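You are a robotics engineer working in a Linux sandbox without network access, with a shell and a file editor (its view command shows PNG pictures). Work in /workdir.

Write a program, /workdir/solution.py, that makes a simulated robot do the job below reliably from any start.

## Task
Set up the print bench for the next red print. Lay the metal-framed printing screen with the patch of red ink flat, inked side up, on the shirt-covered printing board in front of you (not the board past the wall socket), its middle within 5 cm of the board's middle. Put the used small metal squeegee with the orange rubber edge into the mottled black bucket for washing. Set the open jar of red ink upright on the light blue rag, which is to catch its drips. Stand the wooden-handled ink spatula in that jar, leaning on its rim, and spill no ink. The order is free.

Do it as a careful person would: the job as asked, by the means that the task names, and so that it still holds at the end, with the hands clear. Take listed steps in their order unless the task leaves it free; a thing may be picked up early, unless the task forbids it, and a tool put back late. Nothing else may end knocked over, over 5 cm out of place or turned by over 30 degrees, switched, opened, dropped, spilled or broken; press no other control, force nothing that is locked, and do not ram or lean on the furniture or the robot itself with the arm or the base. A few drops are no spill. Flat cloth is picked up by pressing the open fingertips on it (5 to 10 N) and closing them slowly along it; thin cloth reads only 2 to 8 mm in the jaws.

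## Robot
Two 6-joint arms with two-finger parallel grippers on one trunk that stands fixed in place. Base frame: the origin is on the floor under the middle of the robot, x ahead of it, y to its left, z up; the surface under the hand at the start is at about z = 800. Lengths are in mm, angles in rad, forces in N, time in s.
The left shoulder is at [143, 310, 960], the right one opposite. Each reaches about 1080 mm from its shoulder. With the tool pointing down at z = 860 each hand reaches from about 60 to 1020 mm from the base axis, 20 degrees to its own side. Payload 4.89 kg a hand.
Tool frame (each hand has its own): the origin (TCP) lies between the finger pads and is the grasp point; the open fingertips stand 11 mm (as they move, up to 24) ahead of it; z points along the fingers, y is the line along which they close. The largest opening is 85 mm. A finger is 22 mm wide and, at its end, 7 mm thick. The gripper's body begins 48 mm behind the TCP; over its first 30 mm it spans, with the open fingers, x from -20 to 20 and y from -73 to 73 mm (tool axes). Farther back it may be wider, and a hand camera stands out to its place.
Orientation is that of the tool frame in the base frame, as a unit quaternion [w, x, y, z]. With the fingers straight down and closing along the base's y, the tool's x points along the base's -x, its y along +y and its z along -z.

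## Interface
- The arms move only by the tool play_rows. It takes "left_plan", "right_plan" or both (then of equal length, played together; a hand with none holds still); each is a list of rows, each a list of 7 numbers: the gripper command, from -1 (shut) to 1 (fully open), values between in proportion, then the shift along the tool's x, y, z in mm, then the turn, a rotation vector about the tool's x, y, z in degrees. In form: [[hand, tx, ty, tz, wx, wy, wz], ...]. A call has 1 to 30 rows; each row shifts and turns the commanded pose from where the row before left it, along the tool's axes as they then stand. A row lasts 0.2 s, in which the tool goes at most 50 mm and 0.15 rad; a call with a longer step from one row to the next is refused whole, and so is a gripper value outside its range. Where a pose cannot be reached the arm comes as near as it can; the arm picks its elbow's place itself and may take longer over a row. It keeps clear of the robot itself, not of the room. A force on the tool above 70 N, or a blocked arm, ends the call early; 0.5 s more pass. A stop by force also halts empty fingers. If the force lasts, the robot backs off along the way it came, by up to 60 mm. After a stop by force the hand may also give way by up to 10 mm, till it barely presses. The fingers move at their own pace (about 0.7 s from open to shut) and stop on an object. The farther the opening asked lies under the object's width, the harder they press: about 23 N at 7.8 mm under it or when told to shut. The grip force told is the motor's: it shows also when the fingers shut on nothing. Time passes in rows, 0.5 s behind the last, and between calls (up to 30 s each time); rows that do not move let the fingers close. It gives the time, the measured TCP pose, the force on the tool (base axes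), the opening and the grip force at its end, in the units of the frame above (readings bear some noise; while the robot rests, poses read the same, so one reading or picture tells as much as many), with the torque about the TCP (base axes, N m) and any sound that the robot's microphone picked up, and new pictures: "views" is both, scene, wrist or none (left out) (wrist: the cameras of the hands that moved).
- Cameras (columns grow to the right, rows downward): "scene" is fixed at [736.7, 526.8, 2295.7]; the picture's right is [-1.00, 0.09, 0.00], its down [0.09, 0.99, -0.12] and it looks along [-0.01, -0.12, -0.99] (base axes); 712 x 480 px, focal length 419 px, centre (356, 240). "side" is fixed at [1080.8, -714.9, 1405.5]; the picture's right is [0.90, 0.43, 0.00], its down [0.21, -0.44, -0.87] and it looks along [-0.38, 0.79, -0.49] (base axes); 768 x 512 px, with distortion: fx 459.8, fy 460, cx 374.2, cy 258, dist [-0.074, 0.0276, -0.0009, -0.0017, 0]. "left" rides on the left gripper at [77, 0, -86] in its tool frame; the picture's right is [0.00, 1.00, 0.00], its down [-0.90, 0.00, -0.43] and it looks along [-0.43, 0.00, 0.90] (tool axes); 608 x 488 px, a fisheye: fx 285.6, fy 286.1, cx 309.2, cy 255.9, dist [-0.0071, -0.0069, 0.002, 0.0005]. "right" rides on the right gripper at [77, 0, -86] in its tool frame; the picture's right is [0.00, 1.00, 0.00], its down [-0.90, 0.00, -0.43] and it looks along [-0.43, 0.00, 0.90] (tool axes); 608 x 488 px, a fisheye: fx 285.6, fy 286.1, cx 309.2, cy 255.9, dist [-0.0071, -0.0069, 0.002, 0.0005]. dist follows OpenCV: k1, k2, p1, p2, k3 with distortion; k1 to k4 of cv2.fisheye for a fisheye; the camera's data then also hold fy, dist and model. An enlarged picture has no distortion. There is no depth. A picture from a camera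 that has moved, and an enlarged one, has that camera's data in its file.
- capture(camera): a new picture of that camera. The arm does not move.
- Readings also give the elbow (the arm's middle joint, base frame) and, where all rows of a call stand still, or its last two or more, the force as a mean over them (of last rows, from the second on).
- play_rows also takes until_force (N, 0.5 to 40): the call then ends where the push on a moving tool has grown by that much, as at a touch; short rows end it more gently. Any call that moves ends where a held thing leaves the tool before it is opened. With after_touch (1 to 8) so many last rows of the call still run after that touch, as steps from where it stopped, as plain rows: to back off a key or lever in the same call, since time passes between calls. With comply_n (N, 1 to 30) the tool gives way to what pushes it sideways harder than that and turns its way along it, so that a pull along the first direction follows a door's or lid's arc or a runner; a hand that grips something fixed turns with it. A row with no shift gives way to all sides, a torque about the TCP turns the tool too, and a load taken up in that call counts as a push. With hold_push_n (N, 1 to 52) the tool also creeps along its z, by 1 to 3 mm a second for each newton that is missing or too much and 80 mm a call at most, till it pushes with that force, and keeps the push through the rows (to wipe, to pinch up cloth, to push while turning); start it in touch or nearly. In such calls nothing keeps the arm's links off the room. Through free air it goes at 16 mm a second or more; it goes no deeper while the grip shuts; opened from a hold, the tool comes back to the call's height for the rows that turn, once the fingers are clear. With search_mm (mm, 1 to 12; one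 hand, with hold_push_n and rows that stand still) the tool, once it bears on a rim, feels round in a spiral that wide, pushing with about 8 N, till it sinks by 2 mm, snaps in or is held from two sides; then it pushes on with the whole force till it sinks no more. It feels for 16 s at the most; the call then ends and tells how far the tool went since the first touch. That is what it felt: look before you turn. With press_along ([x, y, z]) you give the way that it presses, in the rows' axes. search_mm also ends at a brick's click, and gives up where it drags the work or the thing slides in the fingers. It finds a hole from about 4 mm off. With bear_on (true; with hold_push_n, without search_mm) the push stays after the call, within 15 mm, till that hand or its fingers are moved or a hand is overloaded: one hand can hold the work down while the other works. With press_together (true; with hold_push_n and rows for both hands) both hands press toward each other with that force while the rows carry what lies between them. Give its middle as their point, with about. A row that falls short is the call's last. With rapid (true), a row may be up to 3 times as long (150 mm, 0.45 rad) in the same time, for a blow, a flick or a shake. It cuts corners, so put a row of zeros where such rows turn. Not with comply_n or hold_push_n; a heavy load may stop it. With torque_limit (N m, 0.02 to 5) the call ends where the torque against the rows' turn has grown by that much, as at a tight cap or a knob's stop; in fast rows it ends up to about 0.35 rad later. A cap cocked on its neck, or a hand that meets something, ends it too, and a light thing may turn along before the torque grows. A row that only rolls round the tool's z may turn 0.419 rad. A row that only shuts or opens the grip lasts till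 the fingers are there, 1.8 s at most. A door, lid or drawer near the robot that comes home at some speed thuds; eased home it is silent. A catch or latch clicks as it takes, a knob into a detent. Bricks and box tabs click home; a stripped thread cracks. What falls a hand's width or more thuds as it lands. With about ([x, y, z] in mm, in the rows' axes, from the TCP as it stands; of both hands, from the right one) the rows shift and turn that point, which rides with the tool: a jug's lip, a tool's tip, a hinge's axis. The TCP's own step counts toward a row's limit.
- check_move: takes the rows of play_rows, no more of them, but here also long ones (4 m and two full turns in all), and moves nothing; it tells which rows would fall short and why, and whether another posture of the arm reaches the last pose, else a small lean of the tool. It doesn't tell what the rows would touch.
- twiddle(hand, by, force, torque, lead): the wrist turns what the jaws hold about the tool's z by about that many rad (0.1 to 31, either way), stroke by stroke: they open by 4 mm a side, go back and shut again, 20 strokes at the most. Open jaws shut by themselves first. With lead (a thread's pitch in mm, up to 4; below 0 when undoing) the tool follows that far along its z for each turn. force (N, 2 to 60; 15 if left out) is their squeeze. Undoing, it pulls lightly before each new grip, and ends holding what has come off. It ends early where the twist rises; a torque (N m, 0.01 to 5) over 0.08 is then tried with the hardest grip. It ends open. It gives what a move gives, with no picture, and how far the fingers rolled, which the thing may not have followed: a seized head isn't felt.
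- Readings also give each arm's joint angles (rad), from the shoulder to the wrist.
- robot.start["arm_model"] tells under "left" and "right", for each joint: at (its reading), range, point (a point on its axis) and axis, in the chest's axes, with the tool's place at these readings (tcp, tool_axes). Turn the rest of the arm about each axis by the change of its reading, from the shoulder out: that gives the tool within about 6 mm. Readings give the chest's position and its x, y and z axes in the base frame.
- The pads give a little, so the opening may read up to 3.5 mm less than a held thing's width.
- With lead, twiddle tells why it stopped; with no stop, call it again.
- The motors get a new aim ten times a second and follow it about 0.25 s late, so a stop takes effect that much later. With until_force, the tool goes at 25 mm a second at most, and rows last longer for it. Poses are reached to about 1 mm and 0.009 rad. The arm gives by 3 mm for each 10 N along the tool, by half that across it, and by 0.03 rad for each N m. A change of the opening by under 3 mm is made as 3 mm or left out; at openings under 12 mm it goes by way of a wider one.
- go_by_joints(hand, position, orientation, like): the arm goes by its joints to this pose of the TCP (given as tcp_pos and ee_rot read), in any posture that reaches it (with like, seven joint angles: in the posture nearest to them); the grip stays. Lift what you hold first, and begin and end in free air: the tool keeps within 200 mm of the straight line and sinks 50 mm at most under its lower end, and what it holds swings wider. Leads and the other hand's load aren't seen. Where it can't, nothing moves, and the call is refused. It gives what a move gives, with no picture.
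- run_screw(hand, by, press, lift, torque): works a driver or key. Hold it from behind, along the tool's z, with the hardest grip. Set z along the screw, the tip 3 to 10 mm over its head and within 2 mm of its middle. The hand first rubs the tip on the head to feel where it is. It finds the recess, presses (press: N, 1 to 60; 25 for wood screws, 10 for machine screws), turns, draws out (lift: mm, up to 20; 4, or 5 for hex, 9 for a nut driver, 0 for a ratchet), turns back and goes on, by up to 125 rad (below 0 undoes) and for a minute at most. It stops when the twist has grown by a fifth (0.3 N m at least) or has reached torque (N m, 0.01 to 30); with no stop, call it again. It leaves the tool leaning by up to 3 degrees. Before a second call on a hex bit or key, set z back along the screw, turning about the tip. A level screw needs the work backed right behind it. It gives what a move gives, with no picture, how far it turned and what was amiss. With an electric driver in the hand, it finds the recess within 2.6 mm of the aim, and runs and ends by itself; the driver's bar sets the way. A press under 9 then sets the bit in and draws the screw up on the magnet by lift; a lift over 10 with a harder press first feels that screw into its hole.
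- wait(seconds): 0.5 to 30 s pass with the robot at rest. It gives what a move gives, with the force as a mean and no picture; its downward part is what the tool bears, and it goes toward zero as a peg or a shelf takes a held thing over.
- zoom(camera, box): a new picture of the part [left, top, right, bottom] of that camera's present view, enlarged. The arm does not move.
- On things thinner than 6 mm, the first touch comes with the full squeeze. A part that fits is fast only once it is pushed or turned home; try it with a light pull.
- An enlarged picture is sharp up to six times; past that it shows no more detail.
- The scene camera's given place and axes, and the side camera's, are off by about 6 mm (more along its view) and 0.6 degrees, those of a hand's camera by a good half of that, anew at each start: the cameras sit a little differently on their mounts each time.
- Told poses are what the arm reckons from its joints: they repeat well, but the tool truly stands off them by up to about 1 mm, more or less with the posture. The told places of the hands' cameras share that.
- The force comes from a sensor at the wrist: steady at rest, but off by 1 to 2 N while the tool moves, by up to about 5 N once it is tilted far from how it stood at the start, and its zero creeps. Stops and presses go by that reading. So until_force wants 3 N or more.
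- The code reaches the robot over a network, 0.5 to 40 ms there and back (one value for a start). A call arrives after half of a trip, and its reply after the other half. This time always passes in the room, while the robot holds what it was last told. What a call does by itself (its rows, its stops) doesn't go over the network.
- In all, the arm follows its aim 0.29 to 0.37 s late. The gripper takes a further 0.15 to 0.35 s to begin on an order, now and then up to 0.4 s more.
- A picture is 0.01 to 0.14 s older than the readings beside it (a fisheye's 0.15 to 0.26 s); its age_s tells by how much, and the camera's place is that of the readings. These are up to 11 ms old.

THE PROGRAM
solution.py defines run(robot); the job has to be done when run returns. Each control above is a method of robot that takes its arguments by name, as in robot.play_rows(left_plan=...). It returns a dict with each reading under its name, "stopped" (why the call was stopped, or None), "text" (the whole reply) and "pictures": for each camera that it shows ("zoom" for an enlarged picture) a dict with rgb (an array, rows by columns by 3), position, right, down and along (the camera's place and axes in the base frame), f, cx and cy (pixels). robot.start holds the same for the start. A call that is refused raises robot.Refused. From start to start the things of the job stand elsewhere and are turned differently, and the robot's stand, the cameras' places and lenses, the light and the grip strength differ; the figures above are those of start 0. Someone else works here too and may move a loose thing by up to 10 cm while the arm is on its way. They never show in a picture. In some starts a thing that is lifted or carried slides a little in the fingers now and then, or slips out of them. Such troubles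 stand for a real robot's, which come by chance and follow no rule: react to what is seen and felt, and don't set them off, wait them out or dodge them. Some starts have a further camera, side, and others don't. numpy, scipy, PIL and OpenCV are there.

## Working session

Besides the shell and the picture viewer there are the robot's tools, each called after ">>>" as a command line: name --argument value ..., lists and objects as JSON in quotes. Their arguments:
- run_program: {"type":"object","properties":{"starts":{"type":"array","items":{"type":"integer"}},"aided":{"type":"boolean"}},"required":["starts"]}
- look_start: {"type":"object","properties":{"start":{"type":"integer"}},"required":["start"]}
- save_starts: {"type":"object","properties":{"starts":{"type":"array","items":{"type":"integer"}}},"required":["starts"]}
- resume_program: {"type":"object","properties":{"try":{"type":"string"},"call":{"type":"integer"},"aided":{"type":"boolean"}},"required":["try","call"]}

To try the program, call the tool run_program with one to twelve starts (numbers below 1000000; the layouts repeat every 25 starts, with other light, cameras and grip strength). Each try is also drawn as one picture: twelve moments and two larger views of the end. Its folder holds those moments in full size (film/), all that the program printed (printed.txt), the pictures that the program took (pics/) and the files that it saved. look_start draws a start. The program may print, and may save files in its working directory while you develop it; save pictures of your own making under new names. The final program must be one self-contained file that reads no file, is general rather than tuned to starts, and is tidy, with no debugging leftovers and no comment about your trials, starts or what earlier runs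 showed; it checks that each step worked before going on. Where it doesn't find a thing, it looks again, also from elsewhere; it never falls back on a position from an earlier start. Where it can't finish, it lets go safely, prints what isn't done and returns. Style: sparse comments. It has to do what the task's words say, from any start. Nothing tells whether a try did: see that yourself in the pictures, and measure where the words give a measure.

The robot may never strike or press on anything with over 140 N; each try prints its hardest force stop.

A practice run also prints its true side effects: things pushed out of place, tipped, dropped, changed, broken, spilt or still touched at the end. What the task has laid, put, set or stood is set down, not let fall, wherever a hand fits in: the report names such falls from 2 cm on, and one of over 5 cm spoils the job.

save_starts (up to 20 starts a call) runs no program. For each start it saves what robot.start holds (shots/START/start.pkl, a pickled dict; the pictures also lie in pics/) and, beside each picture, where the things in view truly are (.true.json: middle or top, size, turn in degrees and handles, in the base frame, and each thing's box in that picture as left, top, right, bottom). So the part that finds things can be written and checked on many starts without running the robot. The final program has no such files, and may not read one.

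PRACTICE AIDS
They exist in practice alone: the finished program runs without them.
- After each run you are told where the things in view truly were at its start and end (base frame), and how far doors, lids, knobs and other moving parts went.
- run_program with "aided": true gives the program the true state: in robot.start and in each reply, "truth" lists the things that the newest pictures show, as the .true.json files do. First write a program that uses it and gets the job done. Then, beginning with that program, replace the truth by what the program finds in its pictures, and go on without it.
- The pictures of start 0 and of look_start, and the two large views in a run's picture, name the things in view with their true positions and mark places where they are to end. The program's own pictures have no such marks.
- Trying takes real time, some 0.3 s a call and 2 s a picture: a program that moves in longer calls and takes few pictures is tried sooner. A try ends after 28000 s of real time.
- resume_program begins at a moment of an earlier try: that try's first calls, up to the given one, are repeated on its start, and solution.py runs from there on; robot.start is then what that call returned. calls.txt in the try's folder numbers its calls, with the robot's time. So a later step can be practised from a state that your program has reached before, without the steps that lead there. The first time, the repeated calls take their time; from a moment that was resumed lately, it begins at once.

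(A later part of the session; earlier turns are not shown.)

>>> run_program --starts '[17,18,20,21,23,24,9,16]' --aided true

```text
start 17: the program ran to its end; ended at 625 s after 332 calls; force stops 0; side effects: small squeegee was let fall 4 cm into its place; picture: runs/024_start17/film.png
truly, at the start (base frame, mm): inking screen middle [931.0, 680.0, 827.0], turned -90.0 degrees; left platen top [928.0, 40.0, 812.0], turned -90.0 degrees; small squeegee middle [368.0, 749.0, 810.0], turned 68.0 degrees; small bucket middle [466.0, 463.0, 880.0], turned 91.0 degrees; red ink jar middle [470.0, -88.0, 843.0], turned -68.0 degrees; wiping rag middle [450.0, 111.0, 802.0], its own corners [[345.0, 198.0, 800.0], [360.0, 7.0, 800.0], [551.0, 26.0, 800.0], [535.0, 215.0, 800.0]], 96% lying open; ink spatula middle [363.0, -200.0, 808.0], turned 0.0 degrees; red jar top [470.0, -88.0, 804.0], turned -68.0 degrees
truly, at the end (base frame, mm): inking screen middle [921.0, 30.0, 829.0], turned -90.0 degrees; left platen top [928.0, 40.0, 812.0], turned -90.0 degrees; small squeegee middle [399.0, 902.0, 855.0], turned -9.0 degrees; small bucket middle [466.0, 463.0, 880.0], turned 91.0 degrees; red ink jar middle [449.0, 116.0, 843.0], turned -69.0 degrees; wiping rag middle [450.0, 111.0, 801.0], its own corners [[344.0, 200.0, 800.0], [359.0, 6.0, 800.0], [552.0, 25.0, 800.0], [537.0, 218.0, 800.0]], 99% lying open; ink spatula middle [453.0, 86.0, 878.0], turned 96.0 degrees; red jar top [449.0, 116.0, 805.0], turned -69.0 degrees
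Trouble: the squeegee was not found
Trouble: the squeegee was not found
Not done: the squeegee is not in the bucket

start 18: the program ran to its end; ended at 717 s after 336 calls; force stops 0; side effects: something was spilt; picture: runs/024_start18/film.png
truly, at the start (base frame, mm): inking screen middle [981.0, 730.0, 827.0], turned -90.0 degrees; left platen top [978.0, 90.0, 812.0], turned -90.0 degrees; small squeegee middle [406.0, 737.0, 810.0], turned -16.0 degrees; small bucket middle [514.0, 433.0, 880.0], turned -80.0 degrees; red ink jar middle [544.0, -41.0, 843.0], turned -107.0 degrees; wiping rag middle [500.0, 161.0, 802.0], its own corners [[395.0, 248.0, 800.0], [410.0, 57.0, 800.0], [601.0, 76.0, 800.0], [585.0, 265.0, 800.0]], 96% lying open; ink spatula middle [413.0, -150.0, 808.0], turned 0.0 degrees; red jar top [544.0, -41.0, 804.0], turned -107.0 degrees
truly, at the end (base frame, mm): inking screen middle [967.0, 82.0, 829.0], turned -90.0 degrees; left platen top [978.0, 90.0, 812.0], turned -90.0 degrees; small squeegee middle [518.0, 425.0, 859.0], turned -13.0 degrees; small bucket middle [514.0, 433.0, 880.0], turned -80.0 degrees; red ink jar middle [498.0, 156.0, 843.0], turned -105.0 degrees; wiping rag middle [500.0, 161.0, 801.0], its own corners [[393.0, 250.0, 800.0], [409.0, 56.0, 800.0], [602.0, 75.0, 800.0], [587.0, 268.0, 800.0]], 99% lying open; ink spatula middle [506.0, 21.0, 851.0], turned 90.0 degrees; red jar top [498.0, 156.0, 805.0], turned -105.0 degrees
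Trouble: the spatula was not found
Trouble: the spatula was not found
Trouble: the spatula was not found
Not done: the spatula is not in the jar

start 20: the program ran to its end; ended at 466 s after 259 calls; force stops 0; side effects: none; picture: runs/024_start20/film.png
truly, at the start (base frame, mm): inking screen middle [881.0, 730.0, 827.0], turned -90.0 degrees; left platen top [878.0, 90.0, 812.0], turned -90.0 degrees; small squeegee middle [391.0, 708.0, 810.0], turned 57.0 degrees; small bucket middle [415.0, 432.0, 880.0], turned 90.0 degrees; red ink jar middle [316.0, -22.0, 843.0], turned 101.0 degrees; wiping rag middle [400.0, 161.0, 802.0], its own corners [[295.0, 248.0, 800.0], [310.0, 57.0, 800.0], [501.0, 76.0, 800.0], [485.0, 265.0, 800.0]], 96% lying open; ink spatula middle [313.0, -150.0, 808.0], turned 0.0 degrees; red jar top [316.0, -22.0, 804.0], turned 101.0 degrees
truly, at the end (base frame, mm): inking screen middle [866.0, 89.0, 829.0], turned -90.0 degrees; left platen top [878.0, 90.0, 812.0], turned -90.0 degrees; small squeegee middle [416.0, 427.0, 859.0], turned 160.0 degrees; small bucket middle [415.0, 432.0, 880.0], turned 90.0 degrees; red ink jar middle [396.0, 161.0, 843.0], turned 103.0 degrees; wiping rag middle [400.0, 162.0, 801.0], its own corners [[294.0, 251.0, 800.0], [309.0, 56.0, 800.0], [502.0, 75.0, 800.0], [487.0, 268.0, 800.0]], 99% lying open; ink spatula middle [452.0, 8.0, 827.0], turned -1.0 degrees; red jar top [396.0, 161.0, 805.0], turned 103.0 degrees
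Trouble: the spatula is not seen steadily
Trouble: the spatula is not seen steadily
Trouble: the spatula is not seen steadily
Trouble: the spatula is not seen steadily
Trouble: the spatula is not seen steadily
Not done: the spatula is not in the jar

start 21: the program ran to its end; ended at 575 s after 322 calls; force stops 0; side effects: none; picture: runs/024_start21/film.png
truly, at the start (base frame, mm): inking screen middle [931.0, 730.0, 827.0], turned -90.0 degrees; left platen top [928.0, 90.0, 812.0], turned -90.0 degrees; small squeegee middle [492.0, 921.0, 810.0], turned -154.0 degrees; small bucket middle [458.0, 384.0, 880.0], turned -178.0 degrees; red ink jar middle [467.0, -264.0, 843.0], turned 138.0 degrees; wiping rag middle [450.0, 161.0, 802.0], its own corners [[345.0, 248.0, 800.0], [360.0, 57.0, 800.0], [551.0, 76.0, 800.0], [535.0, 265.0, 800.0]], 96% lying open; ink spatula middle [363.0, -150.0, 808.0], turned 0.0 degrees; red jar top [467.0, -264.0, 804.0], turned 138.0 degrees
truly, at the end (base frame, mm): inking screen middle [926.0, 86.0, 829.0], turned -89.0 degrees; left platen top [928.0, 90.0, 812.0], turned -90.0 degrees; small squeegee middle [460.0, 393.0, 859.0], turned -9.0 degrees; small bucket middle [458.0, 384.0, 880.0], turned -178.0 degrees; red ink jar middle [449.0, 164.0, 843.0], turned 135.0 degrees; wiping rag middle [450.0, 162.0, 801.0], its own corners [[344.0, 251.0, 800.0], [360.0, 56.0, 800.0], [552.0, 75.0, 800.0], [537.0, 268.0, 800.0]], 98% lying open; ink spatula middle [521.0, 23.0, 828.0], turned 0.0 degrees; red jar top [449.0, 164.0, 805.0], turned 135.0 degrees
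Trouble: the bucket is no longer there
Trouble: the spatula is not seen steadily
Trouble: the spatula is not seen steadily
Not done: the spatula is not in the jar

start 23: the program ran to its end; ended at 524 s after 292 calls; force stops 0; side effects: none; picture: runs/024_start23/film.png
truly, at the start (base frame, mm): inking screen middle [981.0, 730.0, 827.0], turned -90.0 degrees; left platen top [978.0, 90.0, 812.0], turned -90.0 degrees; small squeegee middle [491.0, 828.0, 810.0], turned -27.0 degrees; small bucket middle [518.0, 423.0, 880.0], turned -174.0 degrees; red ink jar middle [449.0, -40.0, 843.0], turned -75.0 degrees; wiping rag middle [500.0, 161.0, 802.0], its own corners [[395.0, 248.0, 800.0], [410.0, 57.0, 800.0], [601.0, 76.0, 800.0], [585.0, 265.0, 800.0]], 96% lying open; ink spatula middle [413.0, -150.0, 808.0], turned 0.0 degrees; red jar top [449.0, -40.0, 804.0], turned -75.0 degrees
truly, at the end (base frame, mm): inking screen middle [967.0, 93.0, 829.0], turned -90.0 degrees; left platen top [978.0, 90.0, 812.0], turned -90.0 degrees; small squeegee middle [519.0, 398.0, 859.0], turned -167.0 degrees; small bucket middle [519.0, 413.0, 880.0], turned -174.0 degrees; red ink jar middle [513.0, 187.0, 843.0], turned -74.0 degrees; wiping rag middle [501.0, 163.0, 801.0], its own corners [[394.0, 252.0, 800.0], [409.0, 58.0, 800.0], [603.0, 76.0, 800.0], [588.0, 269.0, 800.0]], 100% lying open; ink spatula middle [535.0, 36.0, 808.0], turned -19.0 degrees; red jar top [513.0, 187.0, 805.0], turned -74.0 degrees
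Trouble: the right hand did not get where it was sent
Trouble: the right hand did not get where it was sent
Trouble: the right hand did not get where it was sent
Not done: the spatula is not in the jar

start 24: the program ran to its end; ended at 670 s after 307 calls; force stops 0; side effects: none; picture: runs/024_start24/film.png
truly, at the start (base frame, mm): inking screen middle [931.0, 680.0, 827.0], turned -90.0 degrees; left platen top [928.0, 40.0, 812.0], turned -90.0 degrees; small squeegee middle [520.0, 758.0, 810.0], turned 93.0 degrees; small bucket middle [480.0, 339.0, 880.0], turned 180.0 degrees; red ink jar middle [517.0, -61.0, 843.0], turned -86.0 degrees; wiping rag middle [450.0, 111.0, 802.0], its own corners [[345.0, 198.0, 800.0], [360.0, 7.0, 800.0], [551.0, 26.0, 800.0], [535.0, 215.0, 800.0]], 96% lying open; ink spatula middle [363.0, -200.0, 808.0], turned 0.0 degrees; red jar top [517.0, -61.0, 804.0], turned -86.0 degrees
truly, at the end (base frame, mm): inking screen middle [916.0, 32.0, 829.0], turned -90.0 degrees; left platen top [928.0, 40.0, 812.0], turned -90.0 degrees; small squeegee middle [479.0, 345.0, 859.0], turned -13.0 degrees; small bucket middle [480.0, 339.0, 880.0], turned 180.0 degrees; red ink jar middle [452.0, 111.0, 843.0], turned -90.0 degrees; wiping rag middle [450.0, 111.0, 801.0], its own corners [[344.0, 200.0, 800.0], [359.0, 6.0, 800.0], [552.0, 25.0, 800.0], [537.0, 218.0, 800.0]], 98% lying open; ink spatula middle [521.0, -11.0, 829.0], turned -2.0 degrees; red jar top [452.0, 111.0, 805.0], turned -90.0 degrees
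Trouble: the spatula was not found
Trouble: the spatula was not found
Trouble: the spatula was not found
Not done: the spatula is not in the jar

start 9: the program ran to its end; ended at 295 s after 151 calls; force stops 0; side effects: none; picture: runs/024_start9/film.png
truly, at the start (base frame, mm): inking screen middle [981.0, 730.0, 827.0], turned -90.0 degrees; left platen top [978.0, 90.0, 812.0], turned -90.0 degrees; small squeegee middle [582.0, 765.0, 810.0], turned 74.0 degrees; small bucket middle [484.0, 465.0, 880.0], turned -139.0 degrees; red ink jar middle [578.0, -22.0, 843.0], turned -177.0 degrees; wiping rag middle [500.0, 161.0, 802.0], its own corners [[395.0, 248.0, 800.0], [410.0, 57.0, 800.0], [601.0, 76.0, 800.0], [585.0, 265.0, 800.0]], 96% lying open; ink spatula middle [413.0, -150.0, 808.0], turned 0.0 degrees; red jar top [578.0, -22.0, 804.0], turned -177.0 degrees
truly, at the end (base frame, mm): inking screen middle [962.0, 84.0, 829.0], turned -90.0 degrees; left platen top [978.0, 90.0, 812.0], turned -90.0 degrees; small squeegee middle [492.0, 450.0, 859.0], turned 16.0 degrees; small bucket middle [484.0, 465.0, 880.0], turned -139.0 degrees; red ink jar middle [496.0, 159.0, 843.0], turned -171.0 degrees; wiping rag middle [500.0, 161.0, 801.0], its own corners [[394.0, 250.0, 800.0], [409.0, 56.0, 800.0], [602.0, 75.0, 800.0], [587.0, 268.0, 800.0]], 99% lying open; ink spatula middle [494.0, 129.0, 878.0], turned 85.0 degrees; red jar top [496.0, 159.0, 805.0], turned -171.0 degrees
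The bench is set up.

start 16: the program ran to its end; ended at 233 s after 117 calls; force stops 0; side effects: small squeegee was dropped, not set down; small squeegee was let fall 16 cm into its place; picture: runs/024_start16/film.png
truly, at the start (base frame, mm): inking screen middle [981.0, 680.0, 827.0], turned -90.0 degrees; left platen top [978.0, 40.0, 812.0], turned -90.0 degrees; small squeegee middle [477.0, 876.0, 810.0], turned -39.0 degrees; small bucket middle [472.0, 435.0, 880.0], turned 56.0 degrees; red ink jar middle [435.0, -86.0, 843.0], turned -114.0 degrees; wiping rag middle [500.0, 111.0, 802.0], its own corners [[395.0, 198.0, 800.0], [410.0, 7.0, 800.0], [601.0, 26.0, 800.0], [585.0, 215.0, 800.0]], 96% lying open; ink spatula middle [413.0, -200.0, 808.0], turned 0.0 degrees; red jar top [435.0, -86.0, 804.0], turned -114.0 degrees
truly, at the end (base frame, mm): inking screen middle [967.0, 43.0, 829.0], turned -91.0 degrees; left platen top [978.0, 40.0, 812.0], turned -90.0 degrees; small squeegee middle [466.0, 441.0, 814.0], turned -14.0 degrees; small bucket middle [465.0, 442.0, 880.0], turned 55.0 degrees; red ink jar middle [498.0, 108.0, 843.0], turned -117.0 degrees; wiping rag middle [500.0, 111.0, 801.0], its own corners [[394.0, 201.0, 800.0], [409.0, 6.0, 800.0], [602.0, 26.0, 800.0], [587.0, 218.0, 800.0]], 99% lying open; ink spatula middle [494.0, 76.0, 878.0], turned 83.0 degrees; red jar top [498.0, 108.0, 805.0], turned -117.0 degrees
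The bench is set up.
```

```bash
cd /workdir && ls && wc -l src/*.py dev/*.py && cat src/see.py
```

```text
dev
pics
runs
shots
solution.py
src
start0
   15 src/debug.py
  516 src/jobs.py
  185 src/move.py
  236 src/see.py
   28 dev/arm.py
   67 dev/base.py
   32 dev/colours.py
    5 dev/data.py
   33 dev/drops.py
   18 dev/e1.py
   17 dev/e10.py
   11 dev/e11.py
   44 dev/e2.py
   30 dev/e3.py
   27 dev/e4.py
   27 dev/e5.py
   63 dev/e6.py
   14 dev/e7.py
   31 dev/e8.py
   33 dev/e9.py
   28 dev/geo.py
    6 dev/lay.py
   16 dev/mont.py
   12 dev/moved.py
   17 dev/reach.py
    6 dev/rep.py
    9 dev/sub.py
   13 dev/summ.py
   16 dev/tsee.py
   18 dev/x1.py
   21 dev/x2.py
   15 dev/x3.py
 1609 total
"""Sets up the print bench: squeegee into the bucket, jar onto the rag, screen onto the board, spatula into the jar."""
from collections import namedtuple

import cv2
import numpy as np
from scipy.spatial.transform import Rotation

BENCH = 800.0
UP = np.array([0.0, 0.0, 1.0])


def heading(degrees):
    return np.array([np.cos(np.radians(degrees)), np.sin(np.radians(degrees)), 0.0])


def turn(axis, degrees):
    return Rotation.from_rotvec(np.radians(degrees) * np.asarray(axis, float)).as_matrix()


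def wrap(degrees, period=360.0):
    return (degrees + period / 2) % period - period / 2


class Spot(namedtuple("Spot", "x y yaw score form", defaults=(0.0, 0.0, None))):
    """Where a thing is on the bench, and which template fits it there. A score of 1 or more counts as found."""

    def at(self, along=0.0, across=0.0, z=0.0):
        return np.array([self.x, self.y, z]) + along * heading(self.yaw) + across * heading(self.yaw + 90)

    def gap(self, other):
        return float(np.hypot(self.x - other.x, self.y - other.y))


# ---------------------------------------------------------------- seeing

COLOURS = ("wood", "grey", "dark", "blue", "red", "orange", "warm", "mesh", "blade", "pale", "mottled")


def ramp(value, zero, one):
    return np.clip((value - zero) / (one - zero), 0, 1)


def colour_maps(rgb):
    """How much each pixel has each colour, with the bench's wood as the white balance."""
    logs = np.log(cv2.GaussianBlur(rgb.astype(np.float32), (0, 0), 0.8) + 6)
    u, v, light = logs[..., 0] - logs[..., 1], logs[..., 1] - logs[..., 2], logs.mean(2)
    woody = (u > 0.1) & (u < 0.45) & (v > 0.17) & (v < 0.6) & (light > 3.6)
    if woody.sum() < 500:
        woody[:] = True
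    u, v, light = (channel - np.median(channel[woody]) for channel in (u, v, light))
    plain = ramp(abs(u + 0.2), 0.2, 0.08) * ramp(abs(v + 0.3), 0.22, 0.1)
    dark = ramp(light, -0.4, -0.8) * ramp(u, 0.3, 0.0) * ramp(v, -0.05, -0.2)
    blue = ramp(u, -0.2, -0.36) * ramp(v, -0.1, -0.25) * ramp(light, -0.6, -0.3)
    red = ramp(u, 0.2, 0.7)
    grey = plain * ramp(light, -0.9, -0.5)
    warm = ramp(v, -0.2, -0.05)
    paler = ramp(light - cv2.GaussianBlur(light, (0, 0), 8), -0.05, 0.15) * ramp(abs(u + 0.05), 0.35, 0.2)
    speckle = abs(light - cv2.medianBlur(light, 5)) + abs(light - cv2.GaussianBlur(light, (0, 0), 3))
    return {
        "wood": ramp(abs(u), 0.2, 0.07) * ramp(abs(v), 0.22, 0.07),
        "grey": grey,
        "dark": dark,
        "blue": blue,
        "red": red,
        "orange": np.maximum(ramp(v, 0.08, 0.32), red),
        "warm": np.maximum(warm, red),
        "mesh": np.maximum(blue, red),
        "blade": np.maximum(ramp(v, -0.1, -0.24) * ramp(light, -0.9, -0.5) * (1 - blue), red),
        "pale": np.maximum(paler * (1 - blue), warm * ramp(cv2.GaussianBlur(warm, (0, 0), 12), 0.8, 0.6)),
        "mottled": plain * ramp(cv2.GaussianBlur(light, (0, 0), 2), 0.35, 0.1)
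        * ramp(cv2.medianBlur(speckle, 5), 0.01, 0.04),
    }


class View:
    """A picture as evidence for (+1) and against (-1) each colour; 0 where nothing can be seen."""

    def __init__(self, picture):
        self.camera = picture
        self.origin = np.array(picture["position"], np.float32)
        self.axes = np.array([picture[key] for key in ("right", "down", "along")], np.float32).T
        self.height, self.width = picture["rgb"].shape[:2]
        maps = colour_maps(picture["rgb"])
        visible = np.ones((self.height, self.width), np.uint8)
        if picture.get("model") == "fisheye":
            rows, columns = np.indices(visible.shape)
            fingers = (maps["dark"] > 0.5) & (rows > picture["cy"] + 0.12 * picture["f"])
            visible[cv2.dilate(fingers.astype(np.uint8), np.ones((9, 9), np.uint8)) > 0] = 0
            visible[np.hypot(rows - picture["cy"], columns - picture["cx"]) > 1.02 * picture["f"]] = 0
        self.evidence = np.vstack([(2 * maps[name] - 1) * visible for name in COLOURS]).astype(np.float32)

    def project(self, points):
        camera = self.camera
        x, y, z = np.moveaxis((points.astype(np.float32) - self.origin) @ self.axes, -1, 0)
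        radius = np.hypot(x, y) + 1e-6
        k = camera.get("dist") if camera.get("dist") is not None else [0.0] * 4
        if camera.get("model") == "fisheye":
            angle = np.arctan2(radius, z)
            bent = angle * (1 + angle ** 2 * (k[0] + angle ** 2 * (k[1] + angle ** 2 * (k[2] + angle ** 2 * k[3]))))
        else:
            slope = np.minimum(radius / np.maximum(z, 1e-3), 3)
            bent = slope * (1 + slope ** 2 * (k[0] + slope ** 2 * k[1]))
        return (camera["cx"] + camera["f"] * bent * x / radius,
                camera["cy"] + camera.get("fy", camera["f"]) * bent * y / radius)

    def sample(self, points, colours):
        """Evidence at points (rows by columns by 3) for colours given by their index."""
        column, row = self.project(points)
        inside = (row >= 0) & (row <= self.height - 1) & (column >= 0) & (column <= self.width - 1)
        row = np.clip(row, 0, self.height - 1) + self.height * colours
        column = np.clip(column, 0, self.width - 1)
        return inside * cv2.remap(self.evidence, column.astype(np.float32), row.astype(np.float32), cv2.INTER_LINEAR)


def box(x0, x1, y0, y1):
    return [(x0, y0), (x1, y0), (x1, y1), (x0, y1)]


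def circle(radius):
    return [radius * heading(angle)[:2] for angle in range(0, 360, 15)]


def mirrored(half):
    return half + [(x, -y) for x, y in reversed(half)]


def dots(xs, ys, *zs):
    return [(x, y, z) for x in xs for y in ys for z in zs]


def band(outline, z, insets, spacing, closed=True):
    """Points along a counter-clockwise outline, set in (or, below zero, out) by each of insets."""
    corners = np.array(outline, float)
    points = []
    for a, b in zip(corners if closed else corners[:-1], np.roll(corners, -1, 0)):
        length = np.linalg.norm(b - a)
        inward = np.array([a[1] - b[1], b[0] - a[0]]) / length
        count = max(1, round(length / spacing))
        points += [(*(a + (b - a) * (i + 0.5) / count + inset * inward), z) for i in range(count) for inset in insets]
    return points


class Template:
    """Points of a thing with the colour that each should (weight above zero) or should not have."""

    def __init__(self, parts, radius, step, yaws, enough):
        self.points = np.array([point for points, _, _ in parts for point in points])
        self.colours = np.array([COLOURS.index(colour) for points, colour, _ in parts for _ in points])
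        self.weights = np.array([weight / len(points) for points, _, weight in parts for _ in points])
        self.weights /= abs(self.weights).sum() * enough
        self.radius, self.step, self.yaws = radius, step, list(yaws)

    def scores(self, view, centres, yaw):
        shifts = np.column_stack([centres, np.zeros(len(centres))])
        return view.sample(shifts[:, None] + self.points @ turn(UP, yaw).T, self.colours) @ self.weights

    def fit(self, view, centres, yaw):
        scores = self.scores(view, centres, yaw)
        return Spot(*centres[scores.argmax()], wrap(yaw), float(scores.max()), self)

    def polish(self, view, spot):
        nearby = np.mgrid[-2:3, -2:3].reshape(2, -1).T
        for step in self.step * np.array([0.5, 0.5, 0.25, 0.25, 0.1, 0.1, 0.04]):
            swings = np.degrees(step / self.radius) * np.array([0, -1, 1, -2, 2] if len(self.yaws) > 1 else [0])
            spot = ranked([spot] + [self.fit(view, spot[:2] + step * nearby, spot.yaw + swing) for swing in swings])[0]
        return spot

    def best(self, view, area, allowed=None):
        x0, x1, y0, y1 = area
        centres = np.mgrid[x0:x1 + 1:self.step, y0:y1 + 1:self.step].reshape(2, -1).T
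        if allowed:
            centres = centres[allowed(*centres.T)]
        if not len(centres):
            return Spot(x0, y0)
        rough = ranked([self.fit(view, centres, yaw) for yaw in self.yaws])
        return ranked([self.polish(view, spot) for spot in rough[:4]])[0]


def ranked(spots):
    return sorted(spots, key=lambda spot: -spot.score)


def around(spot, reach):
    return spot.x - reach, spot.x + reach, spot.y - reach, spot.y + reach


SHIRT_OUTLINE = mirrored([(-277, -10), (-287, -55), (-325, -88), (-292, -240), (-222, -388), (-70, -388),
                          (-100, -242), (318, -242)])
BLADE_OUTLINE = mirrored([(5, -9), (35, -18), (95, -19), (103, -11)])
MESH_OUTLINE = box(-248, 247, -181, 165)

SHIRT = Template([(band(SHIRT_OUTLINE, 808, (4, 12, 30), 70), "dark", 1),
                  (band(SHIRT_OUTLINE, 808, (-4, -12, -30), 70), "dark", -1)],
                 radius=350, step=25, yaws=(-6, 0, 6), enough=0.45)
INKED_MESH = Template([(band(MESH_OUTLINE, 815, (3, 9, 30), 60), "mesh", 2),
                       (band(MESH_OUTLINE, 815, (-3, -9, -30), 60), "mesh", -2),
                       (band(box(-226, 88, 84, 180), 815, (15,), 40), "red", 1),
                       (band(box(-316, 304, -225, 225), 842, (4, 26), 60), "grey", 1)],
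                      radius=280, step=25, yaws=range(-30, 31, 6), enough=0.4)
CORNER = Template([(band([(300, 0), (0, 0), (0, -300)], BENCH, (2, 6, 14), 25, closed=False), "wood", 1),
                   (band([(300, 0), (0, 0), (0, -300)], BENCH, (-2, -6, -14), 25, closed=False), "wood", -1)],
                  radius=300, step=10, yaws=(0,), enough=0.3)
LYING_SQUEEGEE = Template([(band(box(-54, 54, -54, 29), 818, (2, 7, 22), 22), "grey", 2),
                           (band(box(-54, 54, 29, 55), 811, (3, 9), 22), "orange", 2),
                           (band(box(-54, 54, -54, 55), 814, (-2, -7), 22), "grey", -1),
                           (band(box(-54, 54, -54, 55), 811, (-3, -8), 22), "orange", -1)],
                          radius=60, step=10, yaws=range(0, 360, 15), enough=0.55)
STANDING_SQUEEGEE = Template([(band(box(-2, 30, -8, 8), 910, (2, 6), 8), "grey", 2),
                              (dots(range(2, 30, 8), (-15, -11, 11, 15), 910), "grey", -2),
                              (band(box(-52, -12, -10, 10), 910, (3,), 8), "warm", -1),
                              (band(box(30, 55, -4, 4), 910, (2,), 6), "orange", 1)],
                             radius=45, step=6, yaws=range(0, 360, 12), enough=0.7)
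BUCKET_MOUTH = Template([(band(circle(121), 961, (30, 55, 85), 30), "mottled", 2),
                         (band(circle(121), 961, (2, 7), 30), "wood", -1),
                         (band(circle(121), 961, (-2, -7), 30), "wood", 1),
                         (band(circle(121), 961, (-16,), 30), "mottled", -1)],
                        radius=121, step=12, yaws=(0,), enough=0.3)
JAR_MOUTH = Template([(band(circle(55), 885, (2, 6, 14), 15), "red", 1),
                      (band(circle(55), 885, (-2, -6, -14), 15), "red", -1)],
                     radius=55, step=10, yaws=(0,), enough=0.45)
BLUE_CLOTH = Template([(band(box(-95, 95, -95, 95), 803, (4, 12, 24), 32), "blue", 1),
                       (band(box(-95, 95, -95, 95), 803, (-4, -12, -24), 32), "blue", -1)],
                      radius=110, step=14, yaws=range(-45, 45, 15), enough=0.35)
FLAT_SPATULA = Template([(band(BLADE_OUTLINE, 805, (2, 7), 14), "blade", 2),
                         (band(BLADE_OUTLINE, 805, (-2, -7), 14), "blade", -2),
                         (band(box(-103, 3, -11, 11), 815, (3, 8), 14), "pale", 1),
                         (band(box(-103, 3, -11, 11), 812, (-4,), 14), "pale", -1)],
                        radius=70, step=8, yaws=range(0, 360, 10), enough=0.55)
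SPATULA_ON_EDGE = Template([(dots(range(10, 100, 8), (0,), 814, 826), "blade", 2),
                            (dots(range(10, 100, 8), (-9, 9), 820), "blade", -2),
                            (band(box(-103, 3, -7, 7), 822, (4,), 12), "pale", 1),
                            (band(box(-103, 3, -7, 7), 815, (-5,), 12), "pale", -1)],
                           radius=70, step=5, yaws=range(0, 360, 8), enough=0.71)
HANDLE_ON_RIM = Template([(band(box(-52, -30, -11, 11), 892, (4, 8), 8), "red", -1),
                          (dots((-42, -36, -30), (-23, -18, 18, 23), 888), "red", 1)],
                         radius=30, step=3, yaws=range(0, 360, 6), enough=0.55)
```

```bash
cd /workdir && cat src/move.py src/debug.py dev/drops.py dev/build.sh
```

```text
# ---------------------------------------------------------------- moving

MOUNT = {"left": np.array([60.0, 420.0, 960.0]), "right": np.array([60.0, -420.0, 960.0])}
SIDE = {"left": 1, "right": -1}
FLIP = np.diag([-1.0, 1.0, -1.0])
FINGERTIP = 24.0
CRUISE = 1030.0
LONGEST_REACH = 802.0
SHORTEST_REACH = 200.0


class Trouble(Exception):
    pass


def pose(point, yaw=0.0, pitch=0.0, roll=0.0):
    """A tool pose. With all angles zero the fingers point down and close along the base's y."""
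    return np.array([*point, yaw, pitch, roll], float)


def axes(tool):
    return Rotation.from_euler("ZYX", [tool[3], tool[4], -tool[5]], degrees=True).as_matrix() @ FLIP


def pose_of(point, matrix, near_yaw):
    yaw, pitch, roll = Rotation.from_matrix(matrix @ FLIP).as_euler("ZYX", degrees=True)
    return pose(point, near_yaw + wrap(yaw - near_yaw), pitch, -roll)


def swung(tool, pivot, rotation, to, near_yaw):
    """The tool after what it holds is turned about a pivot and that pivot is taken to a new place."""
    return pose_of(to + rotation @ (tool[:3] - pivot), rotation @ axes(tool), near_yaw)


def shifted(tool, shift):
    return tool + pose(shift)


def backed(tool, distance):
    return shifted(tool, -distance * axes(tool)[:, 2])


def between(a, b, count):
    return [a + (b - a) * (i + 1) / count for i in range(count)]


def row_count(a, b, step):
    return int(max(1, np.ceil(np.linalg.norm((b - a)[:3]) / step), np.ceil(np.linalg.norm((b - a)[3:]) / 7.2)))


def azimuth_of(hand, point):
    """Where the arm's plane points when its wrist is above a point."""
    x, y, _ = point - MOUNT[hand]
    return np.degrees(np.arctan2(y, x) + SIDE[hand] * np.arcsin(min(1, 133.5 / np.hypot(x, y))))


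def links(hand, tool):
    """The arm as capsules (end, end, radius), and the distance from its shoulder to its wrist."""
    mount, frame, tcp = MOUNT[hand], axes(tool), tool[:3]
    wrist = tcp - 242 * frame[:, 2]
    azimuth = azimuth_of(hand, wrist)
    ahead, inward = heading(azimuth), heading(azimuth - 90 * SIDE[hand])
    spur = np.cross(frame[:, 2], heading(azimuth + 90))
    spur /= np.linalg.norm(spur)
    end = wrist - 100 * spur - 133.5 * inward
    reach = np.linalg.norm(end - mount)
    lift = np.arctan2((end - mount)[2], (end - mount) @ ahead)
    lift += np.arccos(np.clip((425 ** 2 + reach ** 2 - 392 ** 2) / (2 * 425 * reach), -1, 1))
    elbow = mount + 425 * (np.cos(lift) * ahead + np.sin(lift) * UP)
    return [(mount + 138 * inward, elbow + 138 * inward, 52), (elbow + 27 * inward, elbow + 147 * inward, 57),
            (elbow + 7 * inward, end + 7 * inward, 40), (end - 13 * inward, end + 127 * inward, 42),
            (wrist - 110 * spur, wrist + 10 * spur, 42), (wrist - 20 * frame[:, 2], tcp - 95 * frame[:, 2], 42),
            (tcp + frame @ (0, -50, -68), tcp + frame @ (0, 50, -68), 23),
            (tcp + frame @ (77, -12, -95), tcp + frame @ (77, 12, -95), 24)], reach


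def reach_of(hand, tool):
    return links(hand, tool)[1]


def within_reach(hand, tool, shortest=SHORTEST_REACH):
    outward = (tool[:3] - MOUNT[hand]) * (1, 1, 0)
    outward /= np.linalg.norm(outward)
    for _ in range(100):
        reach = reach_of(hand, tool)
        if shortest < reach < LONGEST_REACH - 10:
            break
        tool = shifted(tool, (10 if reach <= shortest else -10) * outward)
    return tool


class Arms:
    def __init__(self, robot):
        self.robot = robot
        self.state = robot.start
        self.yaw = {hand: 0.0 for hand in MOUNT}
        self.opening = {hand: 85.0 for hand in MOUNT}
        self.parking = {"left": pose((480, 470, 1220)), "right": pose((430, -430, 1220))}

    def pose(self, hand):
        w, x, y, z = self.state[hand + "_ee_rot"]
        return pose_of(self.state[hand + "_tcp_pos"], Rotation.from_quat([x, y, z, w]).as_matrix(), self.yaw[hand])

    def width(self, hand):
        return self.state[hand + "_width"]

    def holds(self, hand, least, most):
        return least <= self.width(hand) <= most and self.state[hand + "_grasp_force"] > 5

    def rows(self, hand, poses):
        rows = []
        for a, b in zip(poses, poses[1:]):
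            swing = Rotation.from_matrix(axes(a).T @ axes(b)).as_rotvec(degrees=True)
            row = (self.opening[hand] / 42.5 - 1, *(axes(a).T @ (b - a)[:3]), *swing)
            rows.append([float(value) for value in row])
        return rows

    def play(self, paths, step=45, rest=0, views="none", **options):
        """Takes each hand through its waypoints, all in step. False if the move was stopped."""
        poses = {hand: [self.pose(hand)] for hand in paths}
        for goals in zip(*paths.values()):
            count = max(row_count(poses[hand][-1], goal, step) for hand, goal in zip(paths, goals))
            for hand, goal in zip(paths, goals):
                poses[hand] += between(poses[hand][-1], goal, count)
        for hand in paths:
            poses[hand] += poses[hand][-1:] * rest
        total = min(len(track) for track in poses.values()) - 1
        calls = -(-total // 30)
        for call in range(calls):
            first, last = total * call // calls, total * (call + 1) // calls
            plans = {hand + "_plan": self.rows(hand, poses[hand][first:last + 1]) for hand in paths}
            self.state = self.robot.play_rows(**plans, views=views if last == total else "none", **options)
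            for hand in paths:
                self.yaw[hand] = poses[hand][last][3]
            if self.state["stopped"]:
                note('STOP', [(hand, self.pose(hand), self.width(hand)) for hand in paths], self.state['stopped'][18:])
                return False
        return True

    def move(self, hand, *waypoints, **options):
        return self.play({hand: waypoints}, **options)

    def go(self, hand, *waypoints, **options):
        """A move through free air, which has to arrive."""
        for path in (waypoints, waypoints[-1:]):
            free = self.move(hand, *path, **options)
            if np.linalg.norm((self.pose(hand) - waypoints[-1])[:3]) < 4.5:
                return
            note('short', hand, self.pose(hand), waypoints[-1], self.state['stopped'])
            if not free:
                break
        raise Trouble(f"the {hand} hand did not get where it was sent")

    def travel(self, hand, goal, **options):
        """Goes up, across above everything on the bench, and down."""
        here = self.pose(hand)
        path = [within_reach(hand, shifted(tool, UP * max(0, CRUISE - tool[2]))) for tool in (here, goal)]
        if np.linalg.norm((goal - here)[:2]) < 45:
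            path = []
        self.go(hand, *path, goal, **options)

    def park(self, *hands):
        for hand in hands:
            if np.linalg.norm(self.pose(hand) - self.parking[hand]) > 5:
                self.opening[hand] = 85.0
                self.travel(hand, self.parking[hand])

    def grip(self, opening, *hands):
        for hand in hands:
            self.opening[hand] = opening
        self.play({hand: [] for hand in hands}, rest=4)

    def lower(self, depth, *hands, force=4):
        """Feels downward. True if something was met."""
        return not self.play({hand: [shifted(self.pose(hand), -depth * UP)] for hand in hands},
                             step=2, until_force=force)

    def look(self, hand, viewpoint):
        self.travel(hand, viewpoint, rest=2)
        return self.picture(hand)

    def picture(self, camera):
        return View(self.robot.capture(camera=camera)["pictures"][camera])


def note(*things):
    def short(t):
        if isinstance(t, Spot):
            return "(%.0f,%.0f,%.0f|%.2f)" % tuple(t[:4]) + {STANDING_SQUEEGEE: "up", SPATULA_ON_EDGE: "edge"}.get(t.form, "")
        if isinstance(t, np.ndarray):
            return "[" + ",".join("%.0f" % v for v in t) + "]"
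        if isinstance(t, float):
            return "%.1f" % t
        if isinstance(t, (list, tuple)):
            return " ".join(short(v) for v in t)
        return str(t)[:70]
    with open("notes.txt", "a") as f:
        f.write(short(things) + "\n")


import random
_play, _run = Arms.play, run
LEFT = {"left": 3, "right": 3}
def play(self, paths, step=45, rest=0, views="none", **options):
    hand = next(iter(paths))
    if len(paths) == 1 and paths[hand] and not options and LEFT[hand] and self.opening[hand] == 0 and self.holds(hand, 11, 25):
        poses = [self.pose(hand)]
        for goal in paths[hand]:
            poses += between(poses[-1], goal, row_count(poses[-1], goal, step))
        for k in range(2, len(poses)):
            if RNG.random() < 0.06:
                LEFT[hand] -= 1
                rows = self.rows(hand, poses[:k + 1])
                for row in rows[-2:]:
                    row[0] = 60 / 42.5 - 1
                self.state = self.robot.play_rows(**{hand + "_plan": rows[-30:]})
                self.yaw[hand] = poses[k][3]
                self.robot.wait(seconds=1.5)
                name = {"left": "small squeegee", "right": "ink spatula"}[hand]
                T = {t["name"]: t for t in self.robot.capture(camera="scene")["truth"]}
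                T.update({t["name"]: t for t in self.robot.capture(camera=hand)["truth"]})
                t = T.get(name, {})
                note("DROP", name[-8:], poses[k], "->", np.array(t.get("centre", [0])), t.get("yaw"), "tilt", t.get("tilt"), np.array(t.get("foot_top_z", [0])))
                _play(self, {hand: []}, rest=5)
                return False
    return _play(self, paths, step, rest, views, **options)
Arms.play = play
def run(robot):
    global RNG
    RNG = random.Random(int(robot.start["pictures"]["scene"]["rgb"].sum()))
    _run(robot)
# sh dev/build.sh -> debugging build; sh dev/build.sh final -> clean build
cd /workdir
if [ "$1" = final ]; then cat src/see.py src/move.py src/jobs.py | grep -v '^ *note(' > solution.py
else cat src/see.py src/move.py src/jobs.py src/debug.py > solution.py; fi
python -c "import solution"
```

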